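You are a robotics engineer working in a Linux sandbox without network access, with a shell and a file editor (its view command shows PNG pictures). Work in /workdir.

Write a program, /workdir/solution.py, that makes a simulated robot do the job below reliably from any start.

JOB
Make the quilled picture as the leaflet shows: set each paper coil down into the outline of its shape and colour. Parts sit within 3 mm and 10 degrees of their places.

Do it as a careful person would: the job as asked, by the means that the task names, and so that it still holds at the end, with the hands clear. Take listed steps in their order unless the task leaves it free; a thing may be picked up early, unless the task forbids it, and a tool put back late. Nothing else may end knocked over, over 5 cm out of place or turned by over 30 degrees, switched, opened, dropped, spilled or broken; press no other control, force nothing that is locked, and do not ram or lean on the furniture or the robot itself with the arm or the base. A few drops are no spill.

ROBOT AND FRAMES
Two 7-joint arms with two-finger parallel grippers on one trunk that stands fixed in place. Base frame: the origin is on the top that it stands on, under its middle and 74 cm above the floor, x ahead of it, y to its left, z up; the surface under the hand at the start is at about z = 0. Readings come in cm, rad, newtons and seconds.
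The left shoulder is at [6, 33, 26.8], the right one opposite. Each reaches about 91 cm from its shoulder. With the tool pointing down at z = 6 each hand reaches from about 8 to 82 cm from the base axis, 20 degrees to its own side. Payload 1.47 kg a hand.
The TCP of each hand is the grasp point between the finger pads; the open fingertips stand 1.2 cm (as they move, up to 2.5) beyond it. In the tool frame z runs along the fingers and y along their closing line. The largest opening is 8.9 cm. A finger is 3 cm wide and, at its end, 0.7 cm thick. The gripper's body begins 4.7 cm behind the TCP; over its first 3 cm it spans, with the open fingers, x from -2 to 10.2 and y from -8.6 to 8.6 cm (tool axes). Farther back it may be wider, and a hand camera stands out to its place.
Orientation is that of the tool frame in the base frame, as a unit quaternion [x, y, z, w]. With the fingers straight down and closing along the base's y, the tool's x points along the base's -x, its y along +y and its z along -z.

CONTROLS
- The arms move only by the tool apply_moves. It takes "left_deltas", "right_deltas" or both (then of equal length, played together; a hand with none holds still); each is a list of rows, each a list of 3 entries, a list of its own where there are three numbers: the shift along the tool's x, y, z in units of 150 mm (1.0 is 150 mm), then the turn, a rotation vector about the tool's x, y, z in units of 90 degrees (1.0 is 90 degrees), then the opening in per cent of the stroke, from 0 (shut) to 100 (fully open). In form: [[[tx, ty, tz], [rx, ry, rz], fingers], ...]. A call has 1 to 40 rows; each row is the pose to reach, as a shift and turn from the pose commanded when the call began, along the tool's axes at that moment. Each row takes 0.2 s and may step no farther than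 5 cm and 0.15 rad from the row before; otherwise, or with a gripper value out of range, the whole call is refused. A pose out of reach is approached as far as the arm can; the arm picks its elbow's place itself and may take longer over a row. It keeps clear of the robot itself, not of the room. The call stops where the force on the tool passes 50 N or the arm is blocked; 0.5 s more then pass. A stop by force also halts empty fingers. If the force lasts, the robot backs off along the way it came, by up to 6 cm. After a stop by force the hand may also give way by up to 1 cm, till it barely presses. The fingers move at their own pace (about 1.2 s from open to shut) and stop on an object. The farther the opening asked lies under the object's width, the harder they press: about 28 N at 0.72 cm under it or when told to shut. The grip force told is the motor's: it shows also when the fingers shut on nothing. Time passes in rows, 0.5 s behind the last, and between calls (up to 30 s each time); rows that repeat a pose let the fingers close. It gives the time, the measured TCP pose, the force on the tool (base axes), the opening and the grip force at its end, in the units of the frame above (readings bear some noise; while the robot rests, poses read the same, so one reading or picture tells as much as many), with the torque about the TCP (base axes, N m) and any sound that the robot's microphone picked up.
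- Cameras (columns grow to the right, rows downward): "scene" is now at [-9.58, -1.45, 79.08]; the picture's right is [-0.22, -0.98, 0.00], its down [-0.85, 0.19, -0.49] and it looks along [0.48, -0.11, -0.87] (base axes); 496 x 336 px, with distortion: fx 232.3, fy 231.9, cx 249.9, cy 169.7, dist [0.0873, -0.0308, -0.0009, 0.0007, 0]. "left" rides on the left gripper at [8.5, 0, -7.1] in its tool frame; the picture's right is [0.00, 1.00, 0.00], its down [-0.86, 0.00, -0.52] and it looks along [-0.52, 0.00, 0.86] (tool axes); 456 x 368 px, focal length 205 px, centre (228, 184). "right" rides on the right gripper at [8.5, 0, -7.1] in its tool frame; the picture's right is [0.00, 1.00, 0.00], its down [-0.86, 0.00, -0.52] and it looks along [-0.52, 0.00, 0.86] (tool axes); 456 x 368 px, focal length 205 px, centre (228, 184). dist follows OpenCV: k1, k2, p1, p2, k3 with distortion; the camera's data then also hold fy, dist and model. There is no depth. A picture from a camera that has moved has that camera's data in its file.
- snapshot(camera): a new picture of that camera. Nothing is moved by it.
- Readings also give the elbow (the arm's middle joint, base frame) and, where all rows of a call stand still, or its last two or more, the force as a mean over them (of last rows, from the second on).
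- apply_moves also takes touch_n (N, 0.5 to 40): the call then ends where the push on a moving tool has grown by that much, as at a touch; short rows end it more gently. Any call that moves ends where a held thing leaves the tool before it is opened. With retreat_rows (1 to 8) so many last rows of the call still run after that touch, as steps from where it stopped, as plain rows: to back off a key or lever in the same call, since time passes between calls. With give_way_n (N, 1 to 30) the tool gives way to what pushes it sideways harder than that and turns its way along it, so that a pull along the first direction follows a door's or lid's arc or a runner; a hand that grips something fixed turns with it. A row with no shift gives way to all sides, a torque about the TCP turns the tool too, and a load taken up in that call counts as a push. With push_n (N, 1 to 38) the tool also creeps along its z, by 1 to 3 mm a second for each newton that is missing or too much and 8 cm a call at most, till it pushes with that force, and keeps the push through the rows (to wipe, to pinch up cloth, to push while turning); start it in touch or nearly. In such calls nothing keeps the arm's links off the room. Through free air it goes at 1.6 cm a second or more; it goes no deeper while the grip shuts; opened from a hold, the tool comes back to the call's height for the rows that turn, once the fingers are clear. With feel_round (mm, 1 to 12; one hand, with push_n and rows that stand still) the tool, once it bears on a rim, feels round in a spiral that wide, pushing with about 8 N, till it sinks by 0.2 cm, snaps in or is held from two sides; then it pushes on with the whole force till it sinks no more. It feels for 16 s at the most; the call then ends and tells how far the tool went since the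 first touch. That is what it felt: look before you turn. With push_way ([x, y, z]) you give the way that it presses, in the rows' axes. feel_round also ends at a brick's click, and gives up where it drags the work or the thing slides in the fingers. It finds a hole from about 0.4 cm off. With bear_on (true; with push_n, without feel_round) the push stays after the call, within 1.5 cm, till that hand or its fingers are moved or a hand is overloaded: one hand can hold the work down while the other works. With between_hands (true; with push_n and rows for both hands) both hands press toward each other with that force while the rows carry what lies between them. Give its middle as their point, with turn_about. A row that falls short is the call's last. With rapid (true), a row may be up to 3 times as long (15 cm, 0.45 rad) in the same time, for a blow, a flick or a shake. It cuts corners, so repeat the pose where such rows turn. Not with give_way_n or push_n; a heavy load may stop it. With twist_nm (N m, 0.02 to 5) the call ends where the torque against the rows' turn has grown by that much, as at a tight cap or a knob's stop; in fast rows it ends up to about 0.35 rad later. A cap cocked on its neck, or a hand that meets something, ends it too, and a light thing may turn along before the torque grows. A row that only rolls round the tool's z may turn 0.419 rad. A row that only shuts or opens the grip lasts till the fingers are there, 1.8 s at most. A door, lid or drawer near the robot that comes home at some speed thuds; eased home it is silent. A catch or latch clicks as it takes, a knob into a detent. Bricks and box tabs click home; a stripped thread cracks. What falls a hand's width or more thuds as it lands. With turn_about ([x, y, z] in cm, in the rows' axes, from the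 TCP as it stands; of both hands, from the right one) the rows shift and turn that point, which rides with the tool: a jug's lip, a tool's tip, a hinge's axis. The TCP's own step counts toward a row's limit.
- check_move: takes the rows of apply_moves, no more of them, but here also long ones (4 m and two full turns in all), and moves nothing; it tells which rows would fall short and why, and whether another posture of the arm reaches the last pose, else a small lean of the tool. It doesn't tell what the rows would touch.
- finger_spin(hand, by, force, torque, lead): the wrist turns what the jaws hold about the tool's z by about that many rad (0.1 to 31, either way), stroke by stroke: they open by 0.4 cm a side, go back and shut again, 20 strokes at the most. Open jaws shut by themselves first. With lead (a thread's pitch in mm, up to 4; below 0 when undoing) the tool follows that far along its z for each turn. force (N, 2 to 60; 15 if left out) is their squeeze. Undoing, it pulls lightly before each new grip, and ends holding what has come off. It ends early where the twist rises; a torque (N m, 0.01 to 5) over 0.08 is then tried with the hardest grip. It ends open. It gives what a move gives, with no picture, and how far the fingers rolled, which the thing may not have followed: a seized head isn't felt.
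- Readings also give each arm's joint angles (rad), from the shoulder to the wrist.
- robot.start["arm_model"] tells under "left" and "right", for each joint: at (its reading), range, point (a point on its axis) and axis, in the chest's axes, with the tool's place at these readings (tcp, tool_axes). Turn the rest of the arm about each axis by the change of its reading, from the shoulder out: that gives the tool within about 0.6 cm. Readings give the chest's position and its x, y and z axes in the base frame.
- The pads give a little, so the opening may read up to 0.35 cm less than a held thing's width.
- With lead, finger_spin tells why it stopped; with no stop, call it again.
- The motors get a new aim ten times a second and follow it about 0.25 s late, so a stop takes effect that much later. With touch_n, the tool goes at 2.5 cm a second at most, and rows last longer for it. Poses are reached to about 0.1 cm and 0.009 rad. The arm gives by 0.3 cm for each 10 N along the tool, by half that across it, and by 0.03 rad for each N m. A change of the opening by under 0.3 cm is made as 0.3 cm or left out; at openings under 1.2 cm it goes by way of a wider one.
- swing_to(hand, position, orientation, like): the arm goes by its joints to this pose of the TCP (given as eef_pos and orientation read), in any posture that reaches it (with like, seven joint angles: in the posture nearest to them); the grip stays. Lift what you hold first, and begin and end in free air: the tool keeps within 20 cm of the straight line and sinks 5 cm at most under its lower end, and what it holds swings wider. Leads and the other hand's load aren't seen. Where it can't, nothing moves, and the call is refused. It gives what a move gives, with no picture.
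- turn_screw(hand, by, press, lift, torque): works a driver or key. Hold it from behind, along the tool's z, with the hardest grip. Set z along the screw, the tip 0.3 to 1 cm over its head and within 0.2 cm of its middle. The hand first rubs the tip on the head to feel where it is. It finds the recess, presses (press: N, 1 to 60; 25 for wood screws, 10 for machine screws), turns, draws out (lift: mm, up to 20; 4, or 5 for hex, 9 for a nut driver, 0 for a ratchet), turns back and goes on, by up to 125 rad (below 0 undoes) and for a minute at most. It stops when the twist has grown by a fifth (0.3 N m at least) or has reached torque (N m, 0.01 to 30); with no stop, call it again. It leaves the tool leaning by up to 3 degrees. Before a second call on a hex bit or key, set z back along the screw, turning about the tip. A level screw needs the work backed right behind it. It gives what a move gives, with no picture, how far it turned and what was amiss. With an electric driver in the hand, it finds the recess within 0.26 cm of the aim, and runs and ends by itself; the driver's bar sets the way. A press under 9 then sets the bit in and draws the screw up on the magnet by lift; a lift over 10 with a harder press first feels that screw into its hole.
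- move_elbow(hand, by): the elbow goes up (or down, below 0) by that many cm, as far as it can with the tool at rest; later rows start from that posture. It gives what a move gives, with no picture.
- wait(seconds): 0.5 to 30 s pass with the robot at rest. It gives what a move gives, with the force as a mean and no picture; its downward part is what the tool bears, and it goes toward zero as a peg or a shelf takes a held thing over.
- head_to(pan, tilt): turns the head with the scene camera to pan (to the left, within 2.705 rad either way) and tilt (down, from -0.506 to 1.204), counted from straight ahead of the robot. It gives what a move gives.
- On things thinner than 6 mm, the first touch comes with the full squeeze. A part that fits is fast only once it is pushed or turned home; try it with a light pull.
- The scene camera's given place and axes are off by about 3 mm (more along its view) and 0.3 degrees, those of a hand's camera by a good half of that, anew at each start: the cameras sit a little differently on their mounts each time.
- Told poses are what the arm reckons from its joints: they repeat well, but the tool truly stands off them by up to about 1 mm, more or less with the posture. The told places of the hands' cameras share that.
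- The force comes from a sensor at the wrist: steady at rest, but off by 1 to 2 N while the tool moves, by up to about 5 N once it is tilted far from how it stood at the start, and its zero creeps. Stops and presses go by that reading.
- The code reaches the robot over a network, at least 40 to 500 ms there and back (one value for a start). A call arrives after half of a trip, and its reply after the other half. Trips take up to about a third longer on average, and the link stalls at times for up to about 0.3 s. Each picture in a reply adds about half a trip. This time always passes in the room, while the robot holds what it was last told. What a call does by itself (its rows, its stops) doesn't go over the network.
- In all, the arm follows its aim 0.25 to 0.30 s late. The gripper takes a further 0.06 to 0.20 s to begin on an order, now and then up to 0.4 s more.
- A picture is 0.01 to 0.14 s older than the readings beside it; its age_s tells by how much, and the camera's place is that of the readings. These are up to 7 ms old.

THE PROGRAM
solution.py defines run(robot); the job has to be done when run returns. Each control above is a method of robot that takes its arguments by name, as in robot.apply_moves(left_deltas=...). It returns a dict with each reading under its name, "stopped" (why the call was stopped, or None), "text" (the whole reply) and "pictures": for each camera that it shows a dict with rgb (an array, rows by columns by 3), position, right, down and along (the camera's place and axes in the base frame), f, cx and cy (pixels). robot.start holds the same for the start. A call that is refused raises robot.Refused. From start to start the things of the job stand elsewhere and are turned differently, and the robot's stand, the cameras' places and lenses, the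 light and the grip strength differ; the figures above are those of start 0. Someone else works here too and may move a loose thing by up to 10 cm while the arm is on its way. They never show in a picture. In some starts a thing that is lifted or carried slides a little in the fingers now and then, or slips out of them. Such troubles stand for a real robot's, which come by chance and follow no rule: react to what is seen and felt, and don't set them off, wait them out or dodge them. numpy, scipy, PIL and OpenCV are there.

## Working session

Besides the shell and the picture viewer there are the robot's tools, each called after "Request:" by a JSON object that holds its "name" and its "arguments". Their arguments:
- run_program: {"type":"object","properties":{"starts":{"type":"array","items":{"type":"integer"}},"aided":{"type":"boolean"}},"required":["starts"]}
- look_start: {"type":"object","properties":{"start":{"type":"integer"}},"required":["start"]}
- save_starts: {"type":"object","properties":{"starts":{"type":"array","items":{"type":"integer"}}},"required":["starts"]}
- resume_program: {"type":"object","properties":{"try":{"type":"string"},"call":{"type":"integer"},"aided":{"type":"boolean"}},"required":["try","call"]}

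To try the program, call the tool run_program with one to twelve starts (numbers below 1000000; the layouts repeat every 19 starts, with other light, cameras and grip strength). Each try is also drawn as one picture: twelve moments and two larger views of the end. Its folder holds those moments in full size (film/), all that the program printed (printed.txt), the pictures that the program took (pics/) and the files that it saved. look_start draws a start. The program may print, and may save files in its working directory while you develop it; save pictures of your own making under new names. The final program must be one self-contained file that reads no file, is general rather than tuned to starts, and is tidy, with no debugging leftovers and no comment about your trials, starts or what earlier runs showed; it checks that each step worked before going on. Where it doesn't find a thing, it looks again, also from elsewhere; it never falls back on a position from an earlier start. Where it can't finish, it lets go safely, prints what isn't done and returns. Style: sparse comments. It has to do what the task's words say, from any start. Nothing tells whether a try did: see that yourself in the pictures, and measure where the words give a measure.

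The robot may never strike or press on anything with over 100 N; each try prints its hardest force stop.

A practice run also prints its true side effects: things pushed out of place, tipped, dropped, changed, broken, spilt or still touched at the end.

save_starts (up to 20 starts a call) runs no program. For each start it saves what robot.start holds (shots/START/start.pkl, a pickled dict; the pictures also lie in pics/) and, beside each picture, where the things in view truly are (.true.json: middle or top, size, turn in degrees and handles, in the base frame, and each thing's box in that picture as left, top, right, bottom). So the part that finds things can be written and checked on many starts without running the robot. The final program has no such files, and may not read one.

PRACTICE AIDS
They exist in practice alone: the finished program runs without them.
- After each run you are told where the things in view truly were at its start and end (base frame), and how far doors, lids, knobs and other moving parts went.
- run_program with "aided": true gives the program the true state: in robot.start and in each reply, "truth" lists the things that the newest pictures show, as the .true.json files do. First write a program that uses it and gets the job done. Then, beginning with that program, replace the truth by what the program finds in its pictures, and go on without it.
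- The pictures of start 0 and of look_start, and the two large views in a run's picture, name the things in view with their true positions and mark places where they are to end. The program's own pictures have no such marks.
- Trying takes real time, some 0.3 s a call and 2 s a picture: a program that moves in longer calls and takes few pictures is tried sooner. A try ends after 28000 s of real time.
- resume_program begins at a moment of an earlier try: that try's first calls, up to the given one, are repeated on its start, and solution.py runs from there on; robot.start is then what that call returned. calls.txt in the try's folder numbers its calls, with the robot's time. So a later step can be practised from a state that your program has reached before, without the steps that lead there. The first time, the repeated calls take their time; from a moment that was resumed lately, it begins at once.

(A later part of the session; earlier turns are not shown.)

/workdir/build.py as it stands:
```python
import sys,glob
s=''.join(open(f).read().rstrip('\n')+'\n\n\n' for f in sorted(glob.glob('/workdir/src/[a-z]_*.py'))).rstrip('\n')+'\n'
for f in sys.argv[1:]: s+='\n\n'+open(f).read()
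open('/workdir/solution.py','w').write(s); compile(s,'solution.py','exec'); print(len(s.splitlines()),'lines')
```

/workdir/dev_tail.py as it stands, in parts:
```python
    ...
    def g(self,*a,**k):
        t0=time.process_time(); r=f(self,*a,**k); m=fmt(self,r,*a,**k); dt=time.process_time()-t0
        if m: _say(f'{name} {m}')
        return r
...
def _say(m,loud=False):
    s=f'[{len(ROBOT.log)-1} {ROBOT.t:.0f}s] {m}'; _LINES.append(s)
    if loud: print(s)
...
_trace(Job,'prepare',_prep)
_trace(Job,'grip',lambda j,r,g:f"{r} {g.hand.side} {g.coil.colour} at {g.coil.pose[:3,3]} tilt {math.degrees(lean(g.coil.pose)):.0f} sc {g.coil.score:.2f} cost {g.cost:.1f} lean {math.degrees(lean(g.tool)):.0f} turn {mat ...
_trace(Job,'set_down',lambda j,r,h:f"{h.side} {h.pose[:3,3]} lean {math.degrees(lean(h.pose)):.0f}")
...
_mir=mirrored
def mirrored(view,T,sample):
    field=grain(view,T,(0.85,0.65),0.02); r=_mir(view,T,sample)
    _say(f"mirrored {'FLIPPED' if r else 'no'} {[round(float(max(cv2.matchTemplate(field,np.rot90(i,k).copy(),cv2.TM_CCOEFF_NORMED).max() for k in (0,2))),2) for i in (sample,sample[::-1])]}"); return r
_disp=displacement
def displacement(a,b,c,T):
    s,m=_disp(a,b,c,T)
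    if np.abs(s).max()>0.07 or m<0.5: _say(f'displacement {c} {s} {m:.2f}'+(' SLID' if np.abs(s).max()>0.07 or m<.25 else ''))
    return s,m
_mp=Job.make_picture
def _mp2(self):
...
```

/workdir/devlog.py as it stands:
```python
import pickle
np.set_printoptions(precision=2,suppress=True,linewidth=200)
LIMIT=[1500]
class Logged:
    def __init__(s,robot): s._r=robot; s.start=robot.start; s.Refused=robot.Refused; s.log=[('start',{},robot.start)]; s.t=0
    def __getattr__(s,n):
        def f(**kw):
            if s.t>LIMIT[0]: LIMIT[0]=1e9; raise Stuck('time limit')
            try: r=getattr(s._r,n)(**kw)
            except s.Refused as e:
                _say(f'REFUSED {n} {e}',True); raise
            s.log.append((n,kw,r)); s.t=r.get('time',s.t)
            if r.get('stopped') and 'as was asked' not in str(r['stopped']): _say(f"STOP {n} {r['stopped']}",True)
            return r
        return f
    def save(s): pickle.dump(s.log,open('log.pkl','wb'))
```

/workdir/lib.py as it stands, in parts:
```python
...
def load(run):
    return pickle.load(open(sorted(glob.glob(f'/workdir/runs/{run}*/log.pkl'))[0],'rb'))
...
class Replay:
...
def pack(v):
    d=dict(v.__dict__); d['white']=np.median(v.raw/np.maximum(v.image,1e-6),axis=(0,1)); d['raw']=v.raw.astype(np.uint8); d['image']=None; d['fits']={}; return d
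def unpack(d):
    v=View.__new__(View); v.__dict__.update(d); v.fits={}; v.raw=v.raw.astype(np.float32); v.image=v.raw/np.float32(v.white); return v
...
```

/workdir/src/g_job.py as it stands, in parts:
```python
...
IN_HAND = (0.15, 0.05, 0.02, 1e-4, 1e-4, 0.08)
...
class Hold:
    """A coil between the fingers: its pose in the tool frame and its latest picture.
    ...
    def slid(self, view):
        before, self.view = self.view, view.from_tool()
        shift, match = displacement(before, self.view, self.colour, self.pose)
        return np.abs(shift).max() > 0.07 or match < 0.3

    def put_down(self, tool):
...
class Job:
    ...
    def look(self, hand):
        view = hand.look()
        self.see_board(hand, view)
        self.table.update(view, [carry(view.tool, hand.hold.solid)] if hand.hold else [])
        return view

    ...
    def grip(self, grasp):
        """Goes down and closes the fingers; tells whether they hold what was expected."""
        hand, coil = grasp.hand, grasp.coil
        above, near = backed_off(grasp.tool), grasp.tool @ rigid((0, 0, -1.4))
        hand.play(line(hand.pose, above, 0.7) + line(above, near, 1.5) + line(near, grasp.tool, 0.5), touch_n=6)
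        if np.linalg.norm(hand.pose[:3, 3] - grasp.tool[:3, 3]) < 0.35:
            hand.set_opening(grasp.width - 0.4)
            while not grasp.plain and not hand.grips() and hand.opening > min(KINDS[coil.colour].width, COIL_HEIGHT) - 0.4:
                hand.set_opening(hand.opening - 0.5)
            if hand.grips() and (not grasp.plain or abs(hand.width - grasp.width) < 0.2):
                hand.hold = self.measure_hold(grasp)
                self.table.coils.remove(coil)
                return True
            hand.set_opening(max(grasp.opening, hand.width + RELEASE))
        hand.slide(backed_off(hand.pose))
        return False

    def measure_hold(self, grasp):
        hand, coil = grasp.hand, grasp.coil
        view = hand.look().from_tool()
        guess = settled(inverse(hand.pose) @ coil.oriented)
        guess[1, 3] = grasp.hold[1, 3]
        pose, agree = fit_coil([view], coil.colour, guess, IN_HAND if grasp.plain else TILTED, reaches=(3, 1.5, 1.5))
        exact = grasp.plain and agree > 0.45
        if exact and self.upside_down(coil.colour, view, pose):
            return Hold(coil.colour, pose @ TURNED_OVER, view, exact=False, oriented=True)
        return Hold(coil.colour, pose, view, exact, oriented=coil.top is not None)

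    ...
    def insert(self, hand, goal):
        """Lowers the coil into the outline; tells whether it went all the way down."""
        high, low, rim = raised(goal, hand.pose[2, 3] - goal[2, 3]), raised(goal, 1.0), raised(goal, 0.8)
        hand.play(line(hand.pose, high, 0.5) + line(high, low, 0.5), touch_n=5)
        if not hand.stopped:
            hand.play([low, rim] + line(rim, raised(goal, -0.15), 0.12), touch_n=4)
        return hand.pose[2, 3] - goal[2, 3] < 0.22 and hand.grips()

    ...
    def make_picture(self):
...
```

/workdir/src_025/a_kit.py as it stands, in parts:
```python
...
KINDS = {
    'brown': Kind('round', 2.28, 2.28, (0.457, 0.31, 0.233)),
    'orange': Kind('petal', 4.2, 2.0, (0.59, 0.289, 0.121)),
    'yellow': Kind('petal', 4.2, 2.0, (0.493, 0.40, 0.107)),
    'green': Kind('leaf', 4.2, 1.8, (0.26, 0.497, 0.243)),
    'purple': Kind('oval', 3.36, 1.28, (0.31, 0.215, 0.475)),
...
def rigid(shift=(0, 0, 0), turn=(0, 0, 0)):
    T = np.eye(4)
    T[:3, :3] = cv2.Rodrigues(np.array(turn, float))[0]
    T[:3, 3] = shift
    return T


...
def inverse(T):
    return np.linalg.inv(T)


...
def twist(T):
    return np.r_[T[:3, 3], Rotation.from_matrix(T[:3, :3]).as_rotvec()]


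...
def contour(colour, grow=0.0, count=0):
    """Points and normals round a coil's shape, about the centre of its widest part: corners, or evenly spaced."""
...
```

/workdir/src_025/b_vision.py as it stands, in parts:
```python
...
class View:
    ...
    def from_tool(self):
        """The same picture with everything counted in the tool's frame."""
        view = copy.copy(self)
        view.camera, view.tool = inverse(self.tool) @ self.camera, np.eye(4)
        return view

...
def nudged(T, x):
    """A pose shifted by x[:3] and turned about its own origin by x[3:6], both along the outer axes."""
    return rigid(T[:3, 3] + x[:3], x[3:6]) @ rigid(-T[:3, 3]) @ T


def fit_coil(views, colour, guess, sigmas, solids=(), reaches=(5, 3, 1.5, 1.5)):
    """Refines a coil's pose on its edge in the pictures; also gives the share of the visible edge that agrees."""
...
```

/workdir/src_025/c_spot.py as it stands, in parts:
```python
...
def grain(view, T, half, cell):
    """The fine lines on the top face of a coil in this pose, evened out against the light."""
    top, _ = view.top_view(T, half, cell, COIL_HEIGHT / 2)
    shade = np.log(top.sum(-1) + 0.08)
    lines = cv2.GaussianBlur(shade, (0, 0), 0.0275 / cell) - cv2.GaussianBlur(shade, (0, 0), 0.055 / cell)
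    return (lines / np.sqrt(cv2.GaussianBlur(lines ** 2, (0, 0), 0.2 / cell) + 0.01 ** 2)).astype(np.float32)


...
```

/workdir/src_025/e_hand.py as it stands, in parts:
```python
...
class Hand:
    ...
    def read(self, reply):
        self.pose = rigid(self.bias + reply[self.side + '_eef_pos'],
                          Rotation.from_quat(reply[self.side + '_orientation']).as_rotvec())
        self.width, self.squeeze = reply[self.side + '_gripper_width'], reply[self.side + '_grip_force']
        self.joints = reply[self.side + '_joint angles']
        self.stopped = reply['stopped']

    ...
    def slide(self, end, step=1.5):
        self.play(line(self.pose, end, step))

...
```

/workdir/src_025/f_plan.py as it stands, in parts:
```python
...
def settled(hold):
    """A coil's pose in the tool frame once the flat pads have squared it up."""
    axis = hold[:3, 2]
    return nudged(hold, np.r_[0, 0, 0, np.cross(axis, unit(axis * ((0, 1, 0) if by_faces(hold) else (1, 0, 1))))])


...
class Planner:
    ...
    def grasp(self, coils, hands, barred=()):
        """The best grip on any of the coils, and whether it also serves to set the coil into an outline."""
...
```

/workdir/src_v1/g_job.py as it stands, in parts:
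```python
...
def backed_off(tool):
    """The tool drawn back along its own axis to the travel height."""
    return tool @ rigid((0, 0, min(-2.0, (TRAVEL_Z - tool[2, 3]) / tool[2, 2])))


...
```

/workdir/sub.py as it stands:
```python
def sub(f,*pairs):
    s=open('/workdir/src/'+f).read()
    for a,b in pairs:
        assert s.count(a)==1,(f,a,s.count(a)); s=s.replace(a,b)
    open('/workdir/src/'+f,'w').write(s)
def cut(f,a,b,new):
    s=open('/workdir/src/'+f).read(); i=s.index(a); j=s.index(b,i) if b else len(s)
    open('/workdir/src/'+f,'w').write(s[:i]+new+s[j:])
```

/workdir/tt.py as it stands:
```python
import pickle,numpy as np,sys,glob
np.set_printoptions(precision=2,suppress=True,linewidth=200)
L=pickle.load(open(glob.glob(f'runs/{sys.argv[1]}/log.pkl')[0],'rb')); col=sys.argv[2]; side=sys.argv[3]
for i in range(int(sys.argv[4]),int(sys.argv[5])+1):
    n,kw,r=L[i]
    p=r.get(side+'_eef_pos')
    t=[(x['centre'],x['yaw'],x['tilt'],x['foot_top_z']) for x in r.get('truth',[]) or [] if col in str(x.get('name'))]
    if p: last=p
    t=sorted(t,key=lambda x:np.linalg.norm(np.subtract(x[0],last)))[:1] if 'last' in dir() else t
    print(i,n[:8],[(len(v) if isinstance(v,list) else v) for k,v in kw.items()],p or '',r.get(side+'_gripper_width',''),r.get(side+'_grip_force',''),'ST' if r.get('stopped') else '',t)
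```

View /workdir/v/a.png

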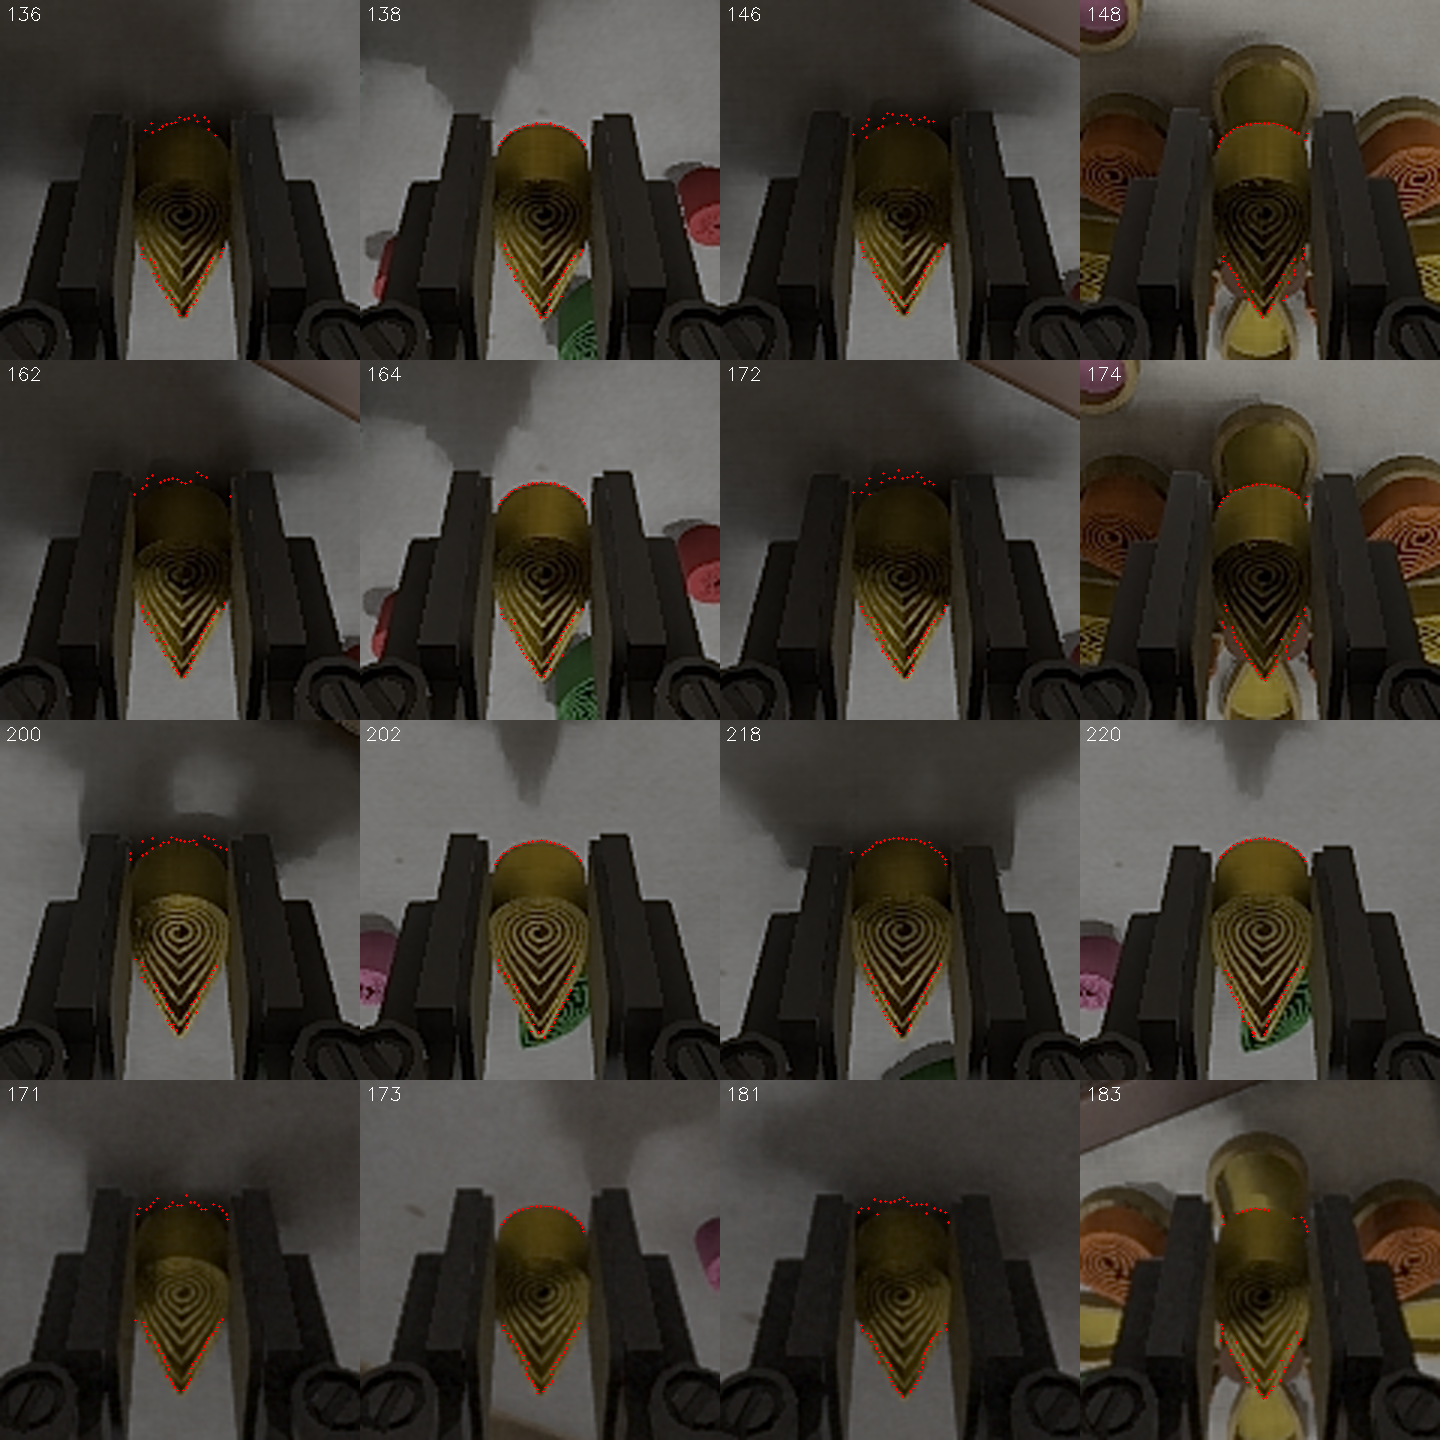

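```bash
cd /workdir; python3 tt.py 025_start34 yellow left 175 185; python3 tt.py 025_start23 yellow right 196 204; grep "insert True [a-z]* dz 0.\(09\|1\|2\)" runs/02[1-5]*/trace.txt
```

```text
175 apply_mo [4, 5] [34.5, -3.98, 6.32] 2.0 17.6  [([35.0, -2.5, 3.9], -111.0, 1, [3.0, 4.7])]
176 apply_mo [10, 4] [34.5, -4.1, 5.69] 2.0 17.6 ST [([35.1, -2.6, 3.3], -111.0, 5, [2.4, 4.3])]
177 apply_mo [2] [34.47, -4.04, 6.91] 2.0 17.7  [([35.1, -2.5, 4.6], -111.0, 5, [3.6, 5.5])]
178 apply_mo [5, False] [34.55, -4.1, 7.78] 2.0 17.5  [([35.1, -2.6, 5.4], -111.0, 4, [4.5, 6.4])]
179 snapshot ['left']     [([35.1, -2.6, 5.4], -111.0, 4, [4.5, 6.4])]
180 apply_mo [4, 5] [34.58, -4.11, 6.28] 2.0 18.3  [([35.1, -2.6, 3.9], -111.0, 4, [3.0, 4.9])]
181 apply_mo [10, 4] [34.49, -4.23, 5.51] 2.0 17.6 ST [([35.0, -2.7, 3.3], -110.0, 9, [2.1, 4.4])]
182 snapshot ['left']     [([35.0, -2.7, 3.3], -110.0, 9, [2.1, 4.4])]
183 apply_mo [1] [34.5, -4.11, 5.52] 2.49 0.0  [([35.1, -2.8, 3.2], -112.0, 9, [2.0, 4.4])]
184 apply_mo [5] [34.5, -4.16, 7.84] 2.49 0.0  [([35.1, -2.8, 3.2], -112.0, 9, [2.0, 4.4])]
185 snapshot ['left']     [([35.1, -2.8, 3.2], -112.0, 9, [2.0, 4.4])]
196 apply_mo [3] [34.0, 15.35, 6.8] 2.01 21.7  [([33.3, 13.9, 4.5], 67.0, 7, [3.4, 5.5])]
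197 apply_mo [5, False] [34.12, 15.35, 7.69] 2.01 21.8  [([33.5, 13.9, 5.4], 67.0, 6, [4.4, 6.4])]
198 snapshot ['right']     [([33.5, 13.9, 5.4], 67.0, 6, [4.4, 6.4])]
199 apply_mo [4, 5] [34.12, 15.23, 6.26] 2.01 22.0  [([33.5, 13.8, 4.0], 67.0, 7, [2.9, 5.0])]
200 apply_mo [10, 4] [34.11, 15.34, 5.48] 2.01 22.0 ST [([33.5, 13.9, 3.2], 67.0, 8, [2.1, 4.3])]
201 snapshot ['right']     [([33.5, 13.9, 3.2], 67.0, 8, [2.1, 4.3])]
202 apply_mo [1] [34.15, 15.31, 5.5] 2.48 0.0  [([33.5, 13.9, 3.2], 67.0, 8, [2.0, 4.3])]
203 apply_mo [5] [34.21, 15.35, 7.84] 2.48 0.1  [([33.5, 13.9, 3.2], 67.0, 8, [2.0, 4.3])]
204 snapshot ['right']     [([33.5, 13.9, 3.2], 67.0, 8, [2.0, 4.3])]
runs/023_start10/trace.txt:[254 400s] insert True yellow dz 0.14 at [33.7  -1.95]
runs/023_start7/trace.txt:[199 301s] insert True yellow dz 0.09 at [32.11 -8.15]
runs/024_start11/trace.txt:[532 858s] insert True yellow dz 0.11 at [34.75 -7.46]
runs/024_start5/trace.txt:[442 688s] insert True yellow dz 0.11 at [30.8   4.19]
runs/024_start8/trace.txt:[403 672s] insert True yellow dz 0.11 at [38.7  15.88]
runs/025_start19/trace.txt:[196 289s] insert True yellow dz 0.12 at [31.69  0.84]
runs/025_start23/trace.txt:[200 361s] insert True yellow dz 0.18 at [34.05 15.4 ]
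runs/025_start25/trace.txt:[144 244s] insert True yellow dz 0.10 at [38.54 10.83]
runs/025_start31/trace.txt:[129 188s] insert True yellow dz 0.14 at [37.45 12.59]
runs/025_start34/trace.txt:[150 255s] insert True yellow dz 0.20 at [34.39 -4.21]
runs/025_start34/trace.txt:[181 307s] insert True yellow dz 0.16 at [34.51 -4.13]
```

```bash
cd /workdir; python3 tt.py 025_start25 yellow left 143 146;  python3 tt.py 025_start34 yellow left 149 152; python3 tt.py 025_start31 yellow left 128 133; cat > t70.py <<'E'
from lib import *
import sys
# collect holds: first view, later views, truth
out=[]
for d in sorted(glob.glob('runs/025_*')):
    run=d.split('/')[1]+'/../'+d.split('/')[1]
    L=pickle.load(open(d+'/log.pkl','rb')); r=Replay(L); j=Job(r)
    mh=Job.measure_hold; sl=Hold.slid; ins=Job.insert; lg=Job.let_go; insp=Job.inspect
    def tr(c,P):
        T=[t for n,k,x in L[max(0,r.k-1):r.k+1] for t in x.get('truth',[]) or [] if t['name'].startswith(c+' ') and 'coil' in t['name']]
        t=min(T,key=lambda t:np.linalg.norm(t['centre']-P[:3,3]),default=None)
        return t and dict(tilt=t['tilt'],rel=np.round(np.array(t['foot_top_z'])-P[2,3],2),z=t['centre'][2])
    def m2(self,g):
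        h=mh(self,g); guess=settled(inverse(g.hand.pose)@g.coil.oriented); guess[1,3]=g.hold[1,3]
        h.rec=dict(run=d[5:],k=r.k,colour=h.colour,pose=h.pose,guess=guess,exact=h.exact,plain=g.plain,first=pack(h.view),truth=tr(h.colour,g.hand.pose),later=[],dz=[]); h.hand=g.hand; out.append(h.rec); return h
    def s2(self,view):
        x=sl(self,view); self.rec['later'].append((r.k,pack(self.view),tr(self.colour,self.hand.pose),x,self.hand.pose[2,3])); return x
    def i2(self,hand,goal):
        x=ins(self,hand,goal); hand.hold.rec['dz'].append((r.k,round(hand.pose[2,3]-goal[2,3],2))); return x
    Job.measure_hold,Hold.slid,Job.insert=m2,s2,i2
    try: j.make_picture()
    except (End,Stuck) as e: print(d,e,r.k)
    Job.measure_hold,Hold.slid,Job.insert=mh,sl,ins
pickle.dump(out,open('holds.pkl','wb')); print(len(out))
E
time python3 t70.py
```

```text
143 apply_mo [4, 5] [38.56, 10.85, 6.29] 2.0 18.4  [([38.0, 9.4, 3.8], 68.0, 0, [3.0, 4.6])]
144 apply_mo [10, 4] [38.66, 10.94, 5.45] 2.0 18.1 ST [([38.0, 9.4, 3.1], 68.0, 7, [2.1, 4.2])]
145 snapshot ['left']     [([38.0, 9.4, 3.1], 68.0, 7, [2.1, 4.2])]
146 apply_mo [2] [38.58, 10.86, 6.7] 2.0 17.9  [([38.0, 9.3, 4.4], 68.0, 7, [3.3, 5.4])]
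149 apply_mo [4, 5] [34.46, -4.23, 6.36] 2.0 18.3  [([35.0, -2.7, 3.9], -111.0, 0, [3.1, 4.7])]
150 apply_mo [10, 4] [34.46, -4.23, 5.58] 2.0 18.2 ST [([35.0, -2.7, 3.3], -111.0, 9, [2.2, 4.4])]
151 snapshot ['left']     [([35.0, -2.7, 3.3], -111.0, 9, [2.2, 4.4])]
152 apply_mo [3] [34.47, -4.17, 6.81] 2.0 18.3  [([35.0, -2.6, 4.5], -111.0, 9, [3.4, 5.6])]
128 apply_mo [5, 5] [33.14, 45.16, 15.06] 2.48 0.1  [([27.1, 26.7, 1.3], -96.0, 0, [0.5, 2.1])]
129 apply_mo [10, 4] [33.14, 45.16, 15.06] 2.48 0.0 ST [([27.1, 26.7, 1.3], -96.0, 0, [0.5, 2.1])]
130 snapshot ['right']     [([27.1, 26.7, 1.3], -96.0, 0, [0.5, 2.1])]
131 apply_mo [1] [33.14, 45.16, 15.06] 2.48 0.2  [([27.1, 26.7, 1.3], -96.0, 0, [0.5, 2.1])]
132 apply_mo [5] [33.14, 45.16, 15.06] 2.48 0.0  [([27.1, 26.7, 1.3], -96.0, 0, [0.5, 2.1])]
133 snapshot ['right']     [([27.1, 26.7, 1.3], -96.0, 0, [0.5, 2.1])]
runs/025_start25 the mat has no free place 370
253
real	4m55.233s
user	4m54.943s
sys	0m1.814s
```

```bash
cd /workdir; cat > t71.py <<'E'
from lib import *
H=pickle.load(open('holds.pkl','rb'))
def eye(before,after,colour,T,r=None,reach=0.6):
    cell=0.025; r=r or min(KINDS[colour].width/2-0.08,0.8)
    sample,field=grain(before,T,(r,r),cell),grain(after,T,(r+reach,r+reach),cell)
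    n=len(sample); y,x=np.mgrid[:n,:n]-(n-1)/2; face=(np.hypot(x,y)<n/2).astype(np.float32)
    energy = cv2.matchTemplate(field ** 2, face, cv2.TM_CCORR) * (sample ** 2 * face).sum()
    match = cv2.matchTemplate(field, sample * face, cv2.TM_CCORR) / np.sqrt(np.maximum(energy, 1e-6))
    _, score, _, place = cv2.minMaxLoc(match)
    return cell * (np.array(place) - (np.array(match.shape[::-1]) - 1) / 2), score
if __name__=='__main__':
  rows=[]
  for h in H:
    prev=first=unpack(h['first']); pt=h['truth']
    for k,v,t,x,z in h['later']:
        v=unpack(v); s,m=displacement(prev,v,h['colour'],h['pose']); e,em=eye(prev,v,h['colour'],h['pose'])
        dz=[d for kk,d in h['dz'] if kk==k-1]
        tilt=t['tilt'] if t else -1
        rows.append((h['colour'],np.abs(s).max(),m,np.abs(e).max(),em,tilt))
        if np.abs(s).max()>0.04 or np.abs(e).max()>0.04 or tilt>1 or em<0.3: print(h['run'],k,h['colour'],s,round(m,2),e,round(em,2),'tilt',tilt,'rel',t and pt and t['rel']-pt['rel'],dz)
        prev=v; pt=t
  for c in KINDS:
    a=np.array([r[1:] for r in rows if r[0]==c]); print(c,len(a),np.percentile(a[:,1],[0,5,50]).round(2),np.percentile(a[:,3],[0,5,50]).round(2))
E
python3 t71.py
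```

```text
025_start19 189 yellow [0. 0.] 0.63 [0. 0.] 0.63 tilt 3 rel [-0.07  0.13] []
025_start19 194 yellow [0. 0.] 0.72 [0.025 0.   ] 0.64 tilt 6 rel [-0.05  0.15] []
025_start19 197 yellow [0. 0.] 0.82 [0. 0.] 0.8 tilt 7 rel [0.  0.1] [np.float64(0.12)]
025_start21 187 green [0.25 0.  ] 0.52 [0.25 0.  ] 0.61 tilt 0 rel [-0.25 -0.25] []
025_start21 199 green [0.1 0. ] 0.65 [0.125 0.   ] 0.76 tilt 0 rel [-0.14 -0.04] []
025_start21 277 pink [-0.1  0. ] 0.45 [-0.075  0.   ] 0.57 tilt 0 rel [-0.1 -0.1] []
025_start21 367 red [-0.1  0. ] 0.38 [-0.1  0. ] 0.34 tilt -1 rel None []
025_start21 431 red [0.05 0.  ] 0.52 [0.025 0.   ] 0.49 tilt -1 rel None [np.float64(0.0)]
025_start22 169 yellow [-0.05  0.  ] 0.43 [0.025 0.   ] 0.65 tilt 6 rel [-0.06  0.34] [np.float64(0.03)]
025_start22 232 purple [-0.15  0.  ] 0.69 [-0.175  0.   ] 0.54 tilt 2 rel [-0.01  0.09] []
025_start22 257 pink [-0.1  0. ] 0.44 [-0.1  0. ] 0.36 tilt 0 rel [-4.07 -4.07] []
025_start22 318 pink [-0.15  0.  ] 0.64 [-0.15  0.  ] 0.66 tilt 1 rel [-0.09 -0.09] []
025_start23 91 orange [-0.15 -0.05] 0.37 [-0.15  -0.025] 0.5 tilt 1 rel [-0.14 -0.04] []
025_start23 193 yellow [-0.05  0.  ] 0.47 [0.05 0.  ] 0.59 tilt 6 rel [-0.09  0.31] []
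025_start23 198 yellow [0. 0.] 0.87 [0. 0.] 0.83 tilt 6 rel [ 0.05 -0.05] []
025_start23 201 yellow [0. 0.] 0.79 [0. 0.] 0.72 tilt 8 rel [-0.08  0.12] [np.float64(0.18)]
025_start25 145 yellow [0.45 0.  ] 0.43 [0.05 0.  ] 0.53 tilt 7 rel [-0.06  0.44] [np.float64(0.1)]
025_start25 173 yellow [0. 0.] 0.66 [0.025 0.   ] 0.62 tilt 3 rel [-0.08  0.12] []
025_start25 176 yellow [0. 0.] 0.68 [0.025 0.   ] 0.71 tilt 6 rel [-0.02  0.18] [np.float64(0.08)]
025_start31 102 yellow [-0.35  0.  ] 0.43 [-0.35  0.  ] 0.59 tilt 4 rel [-0.17  0.03] []
025_start31 117 yellow [-0.05  0.  ] 0.47 [0.05 0.  ] 0.7 tilt 5 rel [-0.08  0.32] [np.float64(0.03)]
025_start31 130 yellow [0. 0.] 0.42 [0.025 0.   ] 0.53 tilt 6 rel [-0.14  0.36] [np.float64(0.14)]
025_start34 151 yellow [0.45 0.  ] 0.36 [0.025 0.   ] 0.42 tilt 9 rel [-0.08  0.52] [np.float64(0.2)]
025_start34 179 yellow [-0.05  0.  ] 0.4 [0.05 0.  ] 0.51 tilt 4 rel [-0.03  0.27] []
025_start34 182 yellow [-0.05  0.  ] 0.54 [0.05 0.  ] 0.61 tilt 9 rel [-0.13  0.27] [np.float64(0.16)]
025_start34 233 yellow [-0.05  0.  ] 0.4 [0.05 0.  ] 0.64 tilt 5 rel [-0.08  0.32] [np.float64(0.06)]
025_start37 126 yellow [0.4  0.05] 0.18 [0. 0.] 0.52 tilt 1 rel [-0.04  0.06] []
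brown 21 [0.58 0.66 0.75] [0.52 0.6  0.73]
orange 82 [0.37 0.67 0.88] [0.45 0.6  0.87]
yellow 95 [0.18 0.43 0.83] [0.42 0.53 0.8 ]
green 48 [0.52 0.74 0.91] [0.54 0.66 0.87]
purple 21 [0.5  0.66 0.79] [0.46 0.46 0.74]
blue 43 [0.45 0.51 0.79] [0.32 0.52 0.79]
pink 48 [0.44 0.56 0.8 ] [0.36 0.49 0.76]
red 61 [0.38 0.49 0.72] [0.34 0.42 0.68]
```

```bash
cd /workdir; cat > t72.py <<'E'
from lib import *
H=pickle.load(open('holds.pkl','rb'))
def disp(before, after, colour, T, pitches=(0,0.05,-0.05,0.1,-0.1,0.15,-0.15)):
    cell, half = 0.05, np.array(KINDS[colour][1:3]) / 2
    ring = contour(colour, -0.05)[0][:, :2]
    middle = (ring.min(0) + ring.max(0)) / 2
    sample = grain(before, T @ rigid((*middle, 0)), half, cell)
    ring = (ring - middle) / cell + (np.array(sample.shape[::-1]) - 1) / 2
    face = cv2.fillConvexPoly(np.zeros_like(sample), np.round(ring).astype(np.int32), 1)
    out=[]
    for p in pitches:
        field=grain(after, nudged(T,(0,0,0,0,p,0)) @ rigid((*middle, 0)), half + 0.8, cell)
        energy = cv2.matchTemplate(field ** 2, face, cv2.TM_CCORR) * (sample ** 2 * face).sum()
        match = cv2.matchTemplate(field, sample * face, cv2.TM_CCORR) / np.sqrt(np.maximum(energy, 1e-6))
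        _, score, _, place = cv2.minMaxLoc(match)
        out.append((score,p,cell * (np.array(place) - (np.array(match.shape[::-1]) - 1) / 2)))
    return out
rows=[]
for h in H:
    prev=first=unpack(h['first']); pt=h['truth']
    for k,v,t,x,z in h['later']:
        v=unpack(v); o=disp(prev,v,h['colour'],h['pose']); b=max(o,key=lambda x:x[0])
        dz=[float(d) for kk,d in h['dz'] if kk==k-1]
        tilt=t['tilt'] if t else -1
        if b[1]!=0 or tilt>1: print(h['run'],k,h['colour'],'s0',round(o[0][0],2),o[0][2],'best',round(b[0],2),b[1],b[2],'tilt',pt and pt['tilt'],tilt,dz)
        prev=v; pt=t
E
python3 t72.py
```

```text
025_start19 189 yellow s0 0.63 [0. 0.] best 0.79 -0.05 [0. 0.] tilt 0 3 []
025_start19 194 yellow s0 0.72 [0. 0.] best 0.82 -0.05 [0. 0.] tilt 3 6 []
025_start19 197 yellow s0 0.82 [0. 0.] best 0.82 0 [0. 0.] tilt 6 7 [0.12]
025_start19 333 red s0 0.57 [0. 0.] best 0.57 -0.05 [-0.05  0.  ] tilt None -1 []
025_start21 187 green s0 0.52 [0.25 0.  ] best 0.75 0.05 [0.3 0. ] tilt 0 0 []
025_start21 199 green s0 0.65 [0.1 0. ] best 0.67 0.05 [0.15 0.  ] tilt 0 0 []
025_start21 277 pink s0 0.45 [-0.1  0. ] best 0.46 -0.05 [-0.05  0.  ] tilt 0 0 []
025_start21 431 red s0 0.52 [0.05 0.  ] best 0.57 0.05 [0.05 0.  ] tilt None -1 [0.0]
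025_start22 169 yellow s0 0.43 [-0.05  0.  ] best 0.83 -0.1 [0. 0.] tilt 0 6 [0.03]
025_start22 232 purple s0 0.69 [-0.15  0.  ] best 0.7 -0.05 [-0.1  0. ] tilt 1 2 []
025_start22 318 pink s0 0.64 [-0.15  0.  ] best 0.66 0.05 [-0.2  0. ] tilt 0 1 []
025_start22 401 red s0 0.53 [0. 0.] best 0.54 0.1 [0.05 0.1 ] tilt None -1 [0.02]
025_start23 91 orange s0 0.37 [-0.15 -0.05] best 0.38 0.05 [-0.1  -0.05] tilt 0 1 []
025_start23 193 yellow s0 0.47 [-0.05  0.  ] best 0.76 -0.05 [0. 0.] tilt 1 6 []
025_start23 198 yellow s0 0.87 [0. 0.] best 0.87 0 [0. 0.] tilt 6 6 []
025_start23 201 yellow s0 0.79 [0. 0.] best 0.79 0 [0. 0.] tilt 6 8 [0.18]
025_start25 145 yellow s0 0.43 [0.45 0.  ] best 0.73 -0.1 [0. 0.] tilt 0 7 [0.1]
025_start25 173 yellow s0 0.66 [0. 0.] best 0.84 -0.05 [0. 0.] tilt 0 3 []
025_start25 176 yellow s0 0.68 [0. 0.] best 0.84 -0.05 [0. 0.] tilt 3 6 [0.08]
025_start25 270 pink s0 0.61 [0. 0.] best 0.61 -0.05 [0.05 0.  ] tilt 0 0 []
025_start25 273 pink s0 0.82 [0. 0.] best 0.82 0.05 [-0.05  0.  ] tilt 0 0 [-0.01]
025_start31 102 yellow s0 0.43 [-0.35  0.  ] best 0.61 0.05 [-0.35  0.  ] tilt 0 4 []
025_start31 117 yellow s0 0.47 [-0.05  0.  ] best 0.75 -0.1 [-0.05  0.  ] tilt 0 5 [0.03]
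025_start31 130 yellow s0 0.42 [0. 0.] best 0.75 -0.1 [0. 0.] tilt 1 6 [0.14]
025_start31 309 red s0 0.61 [0. 0.] best 0.63 0.05 [0.   0.05] tilt None -1 []
025_start34 151 yellow s0 0.36 [0.45 0.  ] best 0.66 -0.15 [0. 0.] tilt 0 9 [0.2]
025_start34 179 yellow s0 0.4 [-0.05  0.  ] best 0.73 -0.05 [0. 0.] tilt 1 4 []
025_start34 182 yellow s0 0.54 [-0.05  0.  ] best 0.79 -0.05 [0. 0.] tilt 4 9 [0.16]
025_start34 233 yellow s0 0.4 [-0.05  0.  ] best 0.69 -0.1 [-0.05  0.  ] tilt 0 5 [0.06]
025_start34 406 red s0 0.61 [0. 0.] best 0.61 0.05 [0.   0.05] tilt None -1 []
025_start34 409 red s0 0.49 [0. 0.] best 0.55 -0.15 [-0.1 -0.1] tilt None -1 [0.04]
025_start36 320 red s0 0.53 [0. 0.] best 0.56 -0.1 [-0.05  0.  ] tilt None -1 []
025_start36 323 red s0 0.61 [0. 0.] best 0.62 0.05 [0.05 0.  ] tilt None -1 [0.01]
025_start37 126 yellow s0 0.18 [0.4  0.05] best 0.25 0.15 [-0.05  0.  ] tilt 0 1 []
```

```bash
cd /workdir; cat > t73.py <<'E'
from lib import *
H=pickle.load(open('holds.pkl','rb'))
rows={}
for h in H:
    if not h['exact'] or not h['later'] or h['later'][0][3]: continue
    v=unpack(h['later'][0][1]); p,a=fit_coil([v],h['colour'],h['guess'],IN_HAND,reaches=(3,1.5,1.5))
    d=(twist(p)[:2]-twist(h['pose'])[:2])*10; g=(twist(h['guess'])[:2]-twist(h['pose'])[:2])*10
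    miss=bool(h['dz']) and h['dz'][0][1]>0.2
    tilt=max([(t or {}).get('tilt',0) for k,v,t,x,z in h['later']])
    rows.setdefault((h['colour'],int(round(h['pose'][0,0])) if KINDS[h['colour']].form in('petal','wing') else 0),[]).append(np.r_[d,g,a])
    if miss or tilt>2: print(h['run'],h['k'],h['colour'],'hover-mat',d.round(2),'guess-mat',g.round(2),round(a,2),[float(x[1]) for x in h['dz']],tilt)
for k,r in sorted(rows.items()):
    r=np.array(r); print(k,len(r),'mean',r.mean(0).round(2),'sd',r.std(0).round(2))
E
python3 t73.py
```

```text
025_start19 154 yellow hover-mat [-0.42 -0.33] guess-mat [-0.09 -0.22] 0.52 [0.34, -0.0] 0
025_start19 182 yellow hover-mat [-0.94  0.3 ] guess-mat [-0.84  0.11] 0.55 [0.29, 0.35, 0.12] 7
025_start19 221 green hover-mat [ 0.3  -0.16] guess-mat [ 0.16 -0.08] 0.42 [0.34, -0.04] 0
025_start19 284 pink hover-mat [ 0.16 -0.12] guess-mat [ 0.12 -0.09] 0.67 [0.33, -0.0] 1
025_start21 344 pink hover-mat [-0.22  0.21] guess-mat [0.24 0.09] 0.47 [0.31, -0.02] 0
025_start21 377 red hover-mat [-0.2   0.05] guess-mat [-0.12 -0.03] 1.0 [0.36, 0.02] 0
025_start22 164 yellow hover-mat [-1.85  0.19] guess-mat [-1.89  0.2 ] 0.78 [0.03] 6
025_start22 297 blue hover-mat [0.09 0.23] guess-mat [0.44 0.08] 0.72 [0.36, -0.05] 0
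025_start23 36 brown hover-mat [0.58 0.2 ] guess-mat [-0.03  0.24] 0.7 [0.35, 0.02] 1
025_start23 181 yellow hover-mat [-2.   0.1] guess-mat [-2.28  0.18] 0.39 [0.4, 0.31, 0.26, 0.18] 8
025_start25 140 yellow hover-mat [-1.35 -0.41] guess-mat [-0.87 -0.32] 0.48 [0.1] 7
025_start25 166 yellow hover-mat [-0.59  0.57] guess-mat [-0.36  0.29] 0.59 [0.37, 0.08] 6
025_start25 209 green hover-mat [ 0.2  -0.12] guess-mat [ 0.09 -0.09] 0.6 [0.31, -0.04] 0
025_start25 325 red hover-mat [0.03 0.05] guess-mat [-0.2  -0.06] 0.76 [0.38, -0.02] 0
025_start31 112 yellow hover-mat [-0.34  0.1 ] guess-mat [-0.47  0.19] 0.68 [0.03] 5
025_start31 125 yellow hover-mat [-1.52 -0.02] guess-mat [-1.31 -0.16] 0.45 [0.14] 6
025_start34 78 orange hover-mat [-0.1   0.13] guess-mat [-0.26  0.07] 0.57 [0.28, -0.0] 0
025_start34 146 yellow hover-mat [-1.59  0.11] guess-mat [-1.26  0.18] 0.68 [0.2] 9
025_start34 172 yellow hover-mat [-1.97  0.13] guess-mat [-1.87  0.06] 0.7 [0.34, 0.16] 9
025_start34 228 yellow hover-mat [-0.11  0.07] guess-mat [-1.47  0.14] 0.53 [0.06] 5
025_start35 231 blue hover-mat [0.23 0.14] guess-mat [ 0.41 -0.06] 0.6 [0.34, 0.01] 1
025_start35 250 pink hover-mat [-0.05  0.02] guess-mat [0.43 0.  ] 0.74 [0.32, 0.26, 0.29, -0.03] 0
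025_start36 152 yellow hover-mat [0.46 0.07] guess-mat [0.29 0.14] 0.35 [0.36, -0.01] 0
025_start36 170 green hover-mat [0.26 0.13] guess-mat [0.25 0.08] 0.67 [0.36, -0.01] 1
025_start36 243 blue hover-mat [-0.05  0.04] guess-mat [-0.08 -0.16] 0.65 [0.29, -0.02] 1
025_start37 203 green hover-mat [-0.07  0.09] guess-mat [-0.05  0.12] 0.56 [0.36, 0.36, 0.42, 0.02] 1
('blue', -1) 7 mean [ 0.02  0.   -0.02 -0.05  0.64] sd [0.14 0.05 0.27 0.06 0.07]
('blue', 1) 13 mean [0.05 0.01 0.15 0.   0.68] sd [0.11 0.11 0.25 0.1  0.04]
('brown', 0) 10 mean [ 0.13 -0.   -0.03  0.01  0.78] sd [0.17 0.08 0.23 0.09 0.11]
('green', 0) 20 mean [ 0.23 -0.05  0.14  0.01  0.64] sd [0.16 0.09 0.21 0.08 0.08]
('orange', -1) 26 mean [ 0.19  0.01 -0.28 -0.02  0.65] sd [0.39 0.12 0.31 0.09 0.1 ]
('orange', 1) 14 mean [ 0.32 -0.07  0.1   0.01  0.57] sd [0.16 0.13 0.32 0.14 0.14]
('pink', -1) 19 mean [-0.02 -0.04  0.11  0.01  0.71] sd [0.16 0.07 0.3  0.09 0.06]
('pink', 1) 1 mean [-0.22  0.21  0.24  0.09  0.47] sd [0. 0. 0. 0. 0.]
('purple', 0) 10 mean [0.36 0.03 0.18 0.01 0.89] sd [0.09 0.03 0.32 0.1  0.08]
('red', 0) 29 mean [ 0.01  0.   -0.1  -0.    0.86] sd [0.14 0.06 0.25 0.08 0.08]
('yellow', -1) 16 mean [-0.06 -0.07 -0.32 -0.06  0.56] sd [1.07 0.18 0.51 0.11 0.1 ]
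('yellow', 1) 26 mean [-0.61  0.1  -0.61  0.1   0.53] sd [0.73 0.26 0.71 0.16 0.12]
```

```bash
cd /workdir; cat sub.py; python3 - <<'E'
from sub import *
cut('c_spot.py','def displacement(','def mirrored(','''def shifted(before, after, colour, T):
    """Whether a held coil's top shows moved or tipped from one picture to the next."""
    cell, half = 0.05, np.array(KINDS[colour][1:3]) / 2
    ring = contour(colour, -0.05)[0][:, :2]
    middle = (ring.min(0) + ring.max(0)) / 2
    sample = grain(before, T @ rigid((*middle, 0)), half, cell)
    ring = (ring - middle) / cell + (np.array(sample.shape[::-1]) - 1) / 2
    face = cv2.fillConvexPoly(np.zeros_like(sample), np.round(ring).astype(np.int32), 1)

    def match(pitch):
        field = grain(after, nudged(T, (0, 0, 0, 0, pitch, 0)) @ rigid((*middle, 0)), half + 0.8, cell)
        energy = cv2.matchTemplate(field ** 2, face, cv2.TM_CCORR) * (sample ** 2 * face).sum()
        return cv2.matchTemplate(field, sample * face, cv2.TM_CCORR) / np.sqrt(np.maximum(energy, 1e-6))
    scores = match(0.0)
    shift = cell * (np.unravel_index(scores.argmax(), scores.shape) - (np.array(scores.shape) - 1) / 2)
    tipped = max(match(pitch).max() for pitch in (-0.12, -0.06, 0.06, 0.12)) > scores.max() + 0.09
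    return tipped or np.abs(shift).max() > 0.07 or scores.max() < 0.3


''')
sub('g_job.py',('''        shift, match = displacement(before, self.view, self.colour, self.pose)
        return np.abs(shift).max() > 0.07 or match < 0.3
''','''        return shifted(before, self.view, self.colour, self.pose)
'''),
('''        hand, coil = grasp.hand, grasp.coil
        view = hand.look().from_tool()
        guess = settled(inverse(hand.pose) @ coil.oriented)
        guess[1, 3] = grasp.hold[1, 3]
''','''        """Lifts the coil out of its own shadow and finds how it sits in the fingers."""
        hand, coil = grasp.hand, grasp.coil
        below = hand.look().from_tool()
        guess = settled(inverse(hand.pose) @ coil.oriented)
        guess[1, 3] = grasp.hold[1, 3]
        hand.slide(backed_off(hand.pose), 1.4)
        view = hand.look().from_tool()
'''),
("exact = grasp.plain and agree > 0.45\n","exact = grasp.plain and agree > 0.45 and not shifted(below, view, coil.colour, pose)\n"),
("goal[2, 3] < 0.22 and","goal[2, 3] < 0.16 and"))
s=open('devlog.py').read()
a=s.index('_disp=displacement'); b=s.index('_mp=Job')
s=s[:a]+'''_disp=shifted
def shifted(a,b,c,T):
    r=_disp(a,b,c,T)
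    if r: _say(f'shifted {c} SLID')
    return r
'''+s[b:]
s=s.replace("w {g.width:.2f}/{g.hand.width:.2f} F {g.hand.squeeze}","w {g.width:.2f}/{g.hand.width:.2f} F {g.hand.squeeze}")
open('devlog.py','w').write(s)
E
grep -n "displacement" src/* exp[458].py; cat > t74.py <<'E'
from lib import *
H=pickle.load(open('holds.pkl','rb'))
for h in H:
    prev=unpack(h['first'])
    for k,v,t,x,z in h['later']:
        v=unpack(v); s=shifted(prev,v,h['colour'],h['pose'])
        if s!=x or (t and t['tilt']>2): print(h['run'],k,h['colour'],x,s,t and t['tilt'],end=' | ')
        prev=v
E
python3 t74.py; python3 build.py devlog.py dev_tail.py; rm -rf src_026; cp -r src src_026
```

```text
def sub(f,*pairs):
    s=open('/workdir/src/'+f).read()
    for a,b in pairs:
        assert s.count(a)==1,(f,a,s.count(a)); s=s.replace(a,b)
    open('/workdir/src/'+f,'w').write(s)
def cut(f,a,b,new):
    s=open('/workdir/src/'+f).read(); i=s.index(a); j=s.index(b,i) if b else len(s)
    open('/workdir/src/'+f,'w').write(s[:i]+new+s[j:])
025_start19 189 yellow False True 3 | 025_start19 194 yellow False True 6 | 025_start19 197 yellow False False 7 | 025_start22 169 yellow False True 6 | 025_start23 193 yellow False True 6 | 025_start23 198 yellow False False 6 | 025_start23 201 yellow False False 8 | 025_start25 145 yellow True True 7 | 025_start25 173 yellow False True 3 | 025_start25 176 yellow False True 6 | 025_start31 102 yellow True True 4 | 025_start31 117 yellow False True 5 | 025_start31 130 yellow False True 6 | 025_start34 151 yellow True True 9 | 025_start34 179 yellow False True 4 | 025_start34 182 yellow False True 9 | 025_start34 233 yellow False True 5 | 1955 linesTraceback (most recent call last):
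  File "<stdin>", line 41, in <module>
ValueError: substring not found
```

```bash
cd /workdir; grep -n "_disp\|displacement\|_mp=" dev*.py exp[458].py; python3 - <<'E'
for f in ('devlog.py','dev_tail.py'):
    s=open(f).read()
    if '_disp=displacement' in s:
        a=s.index('_disp=displacement'); b=s.index('    return s,m\n')+len('    return s,m\n')
        s=s[:a]+'''_disp=shifted
def shifted(a,b,c,T):
    r=_disp(a,b,c,T)
    if r: _say(f'shifted {c} SLID')
    return r
'''+s[b:]
        open(f,'w').write(s)
E
python3 build.py devlog.py dev_tail.py; grep -n displacement solution.py; python3 -c "import solution"
```

```text
dev_tail.py:37:_disp=displacement
dev_tail.py:38:def displacement(a,b,c,T):
dev_tail.py:39:    s,m=_disp(a,b,c,T)
dev_tail.py:40:    if np.abs(s).max()>0.07 or m<0.5: _say(f'displacement {c} {s} {m:.2f}'+(' SLID' if np.abs(s).max()>0.07 or m<.25 else ''))
dev_tail.py:42:_mp=Job.make_picture
1955 lines
```

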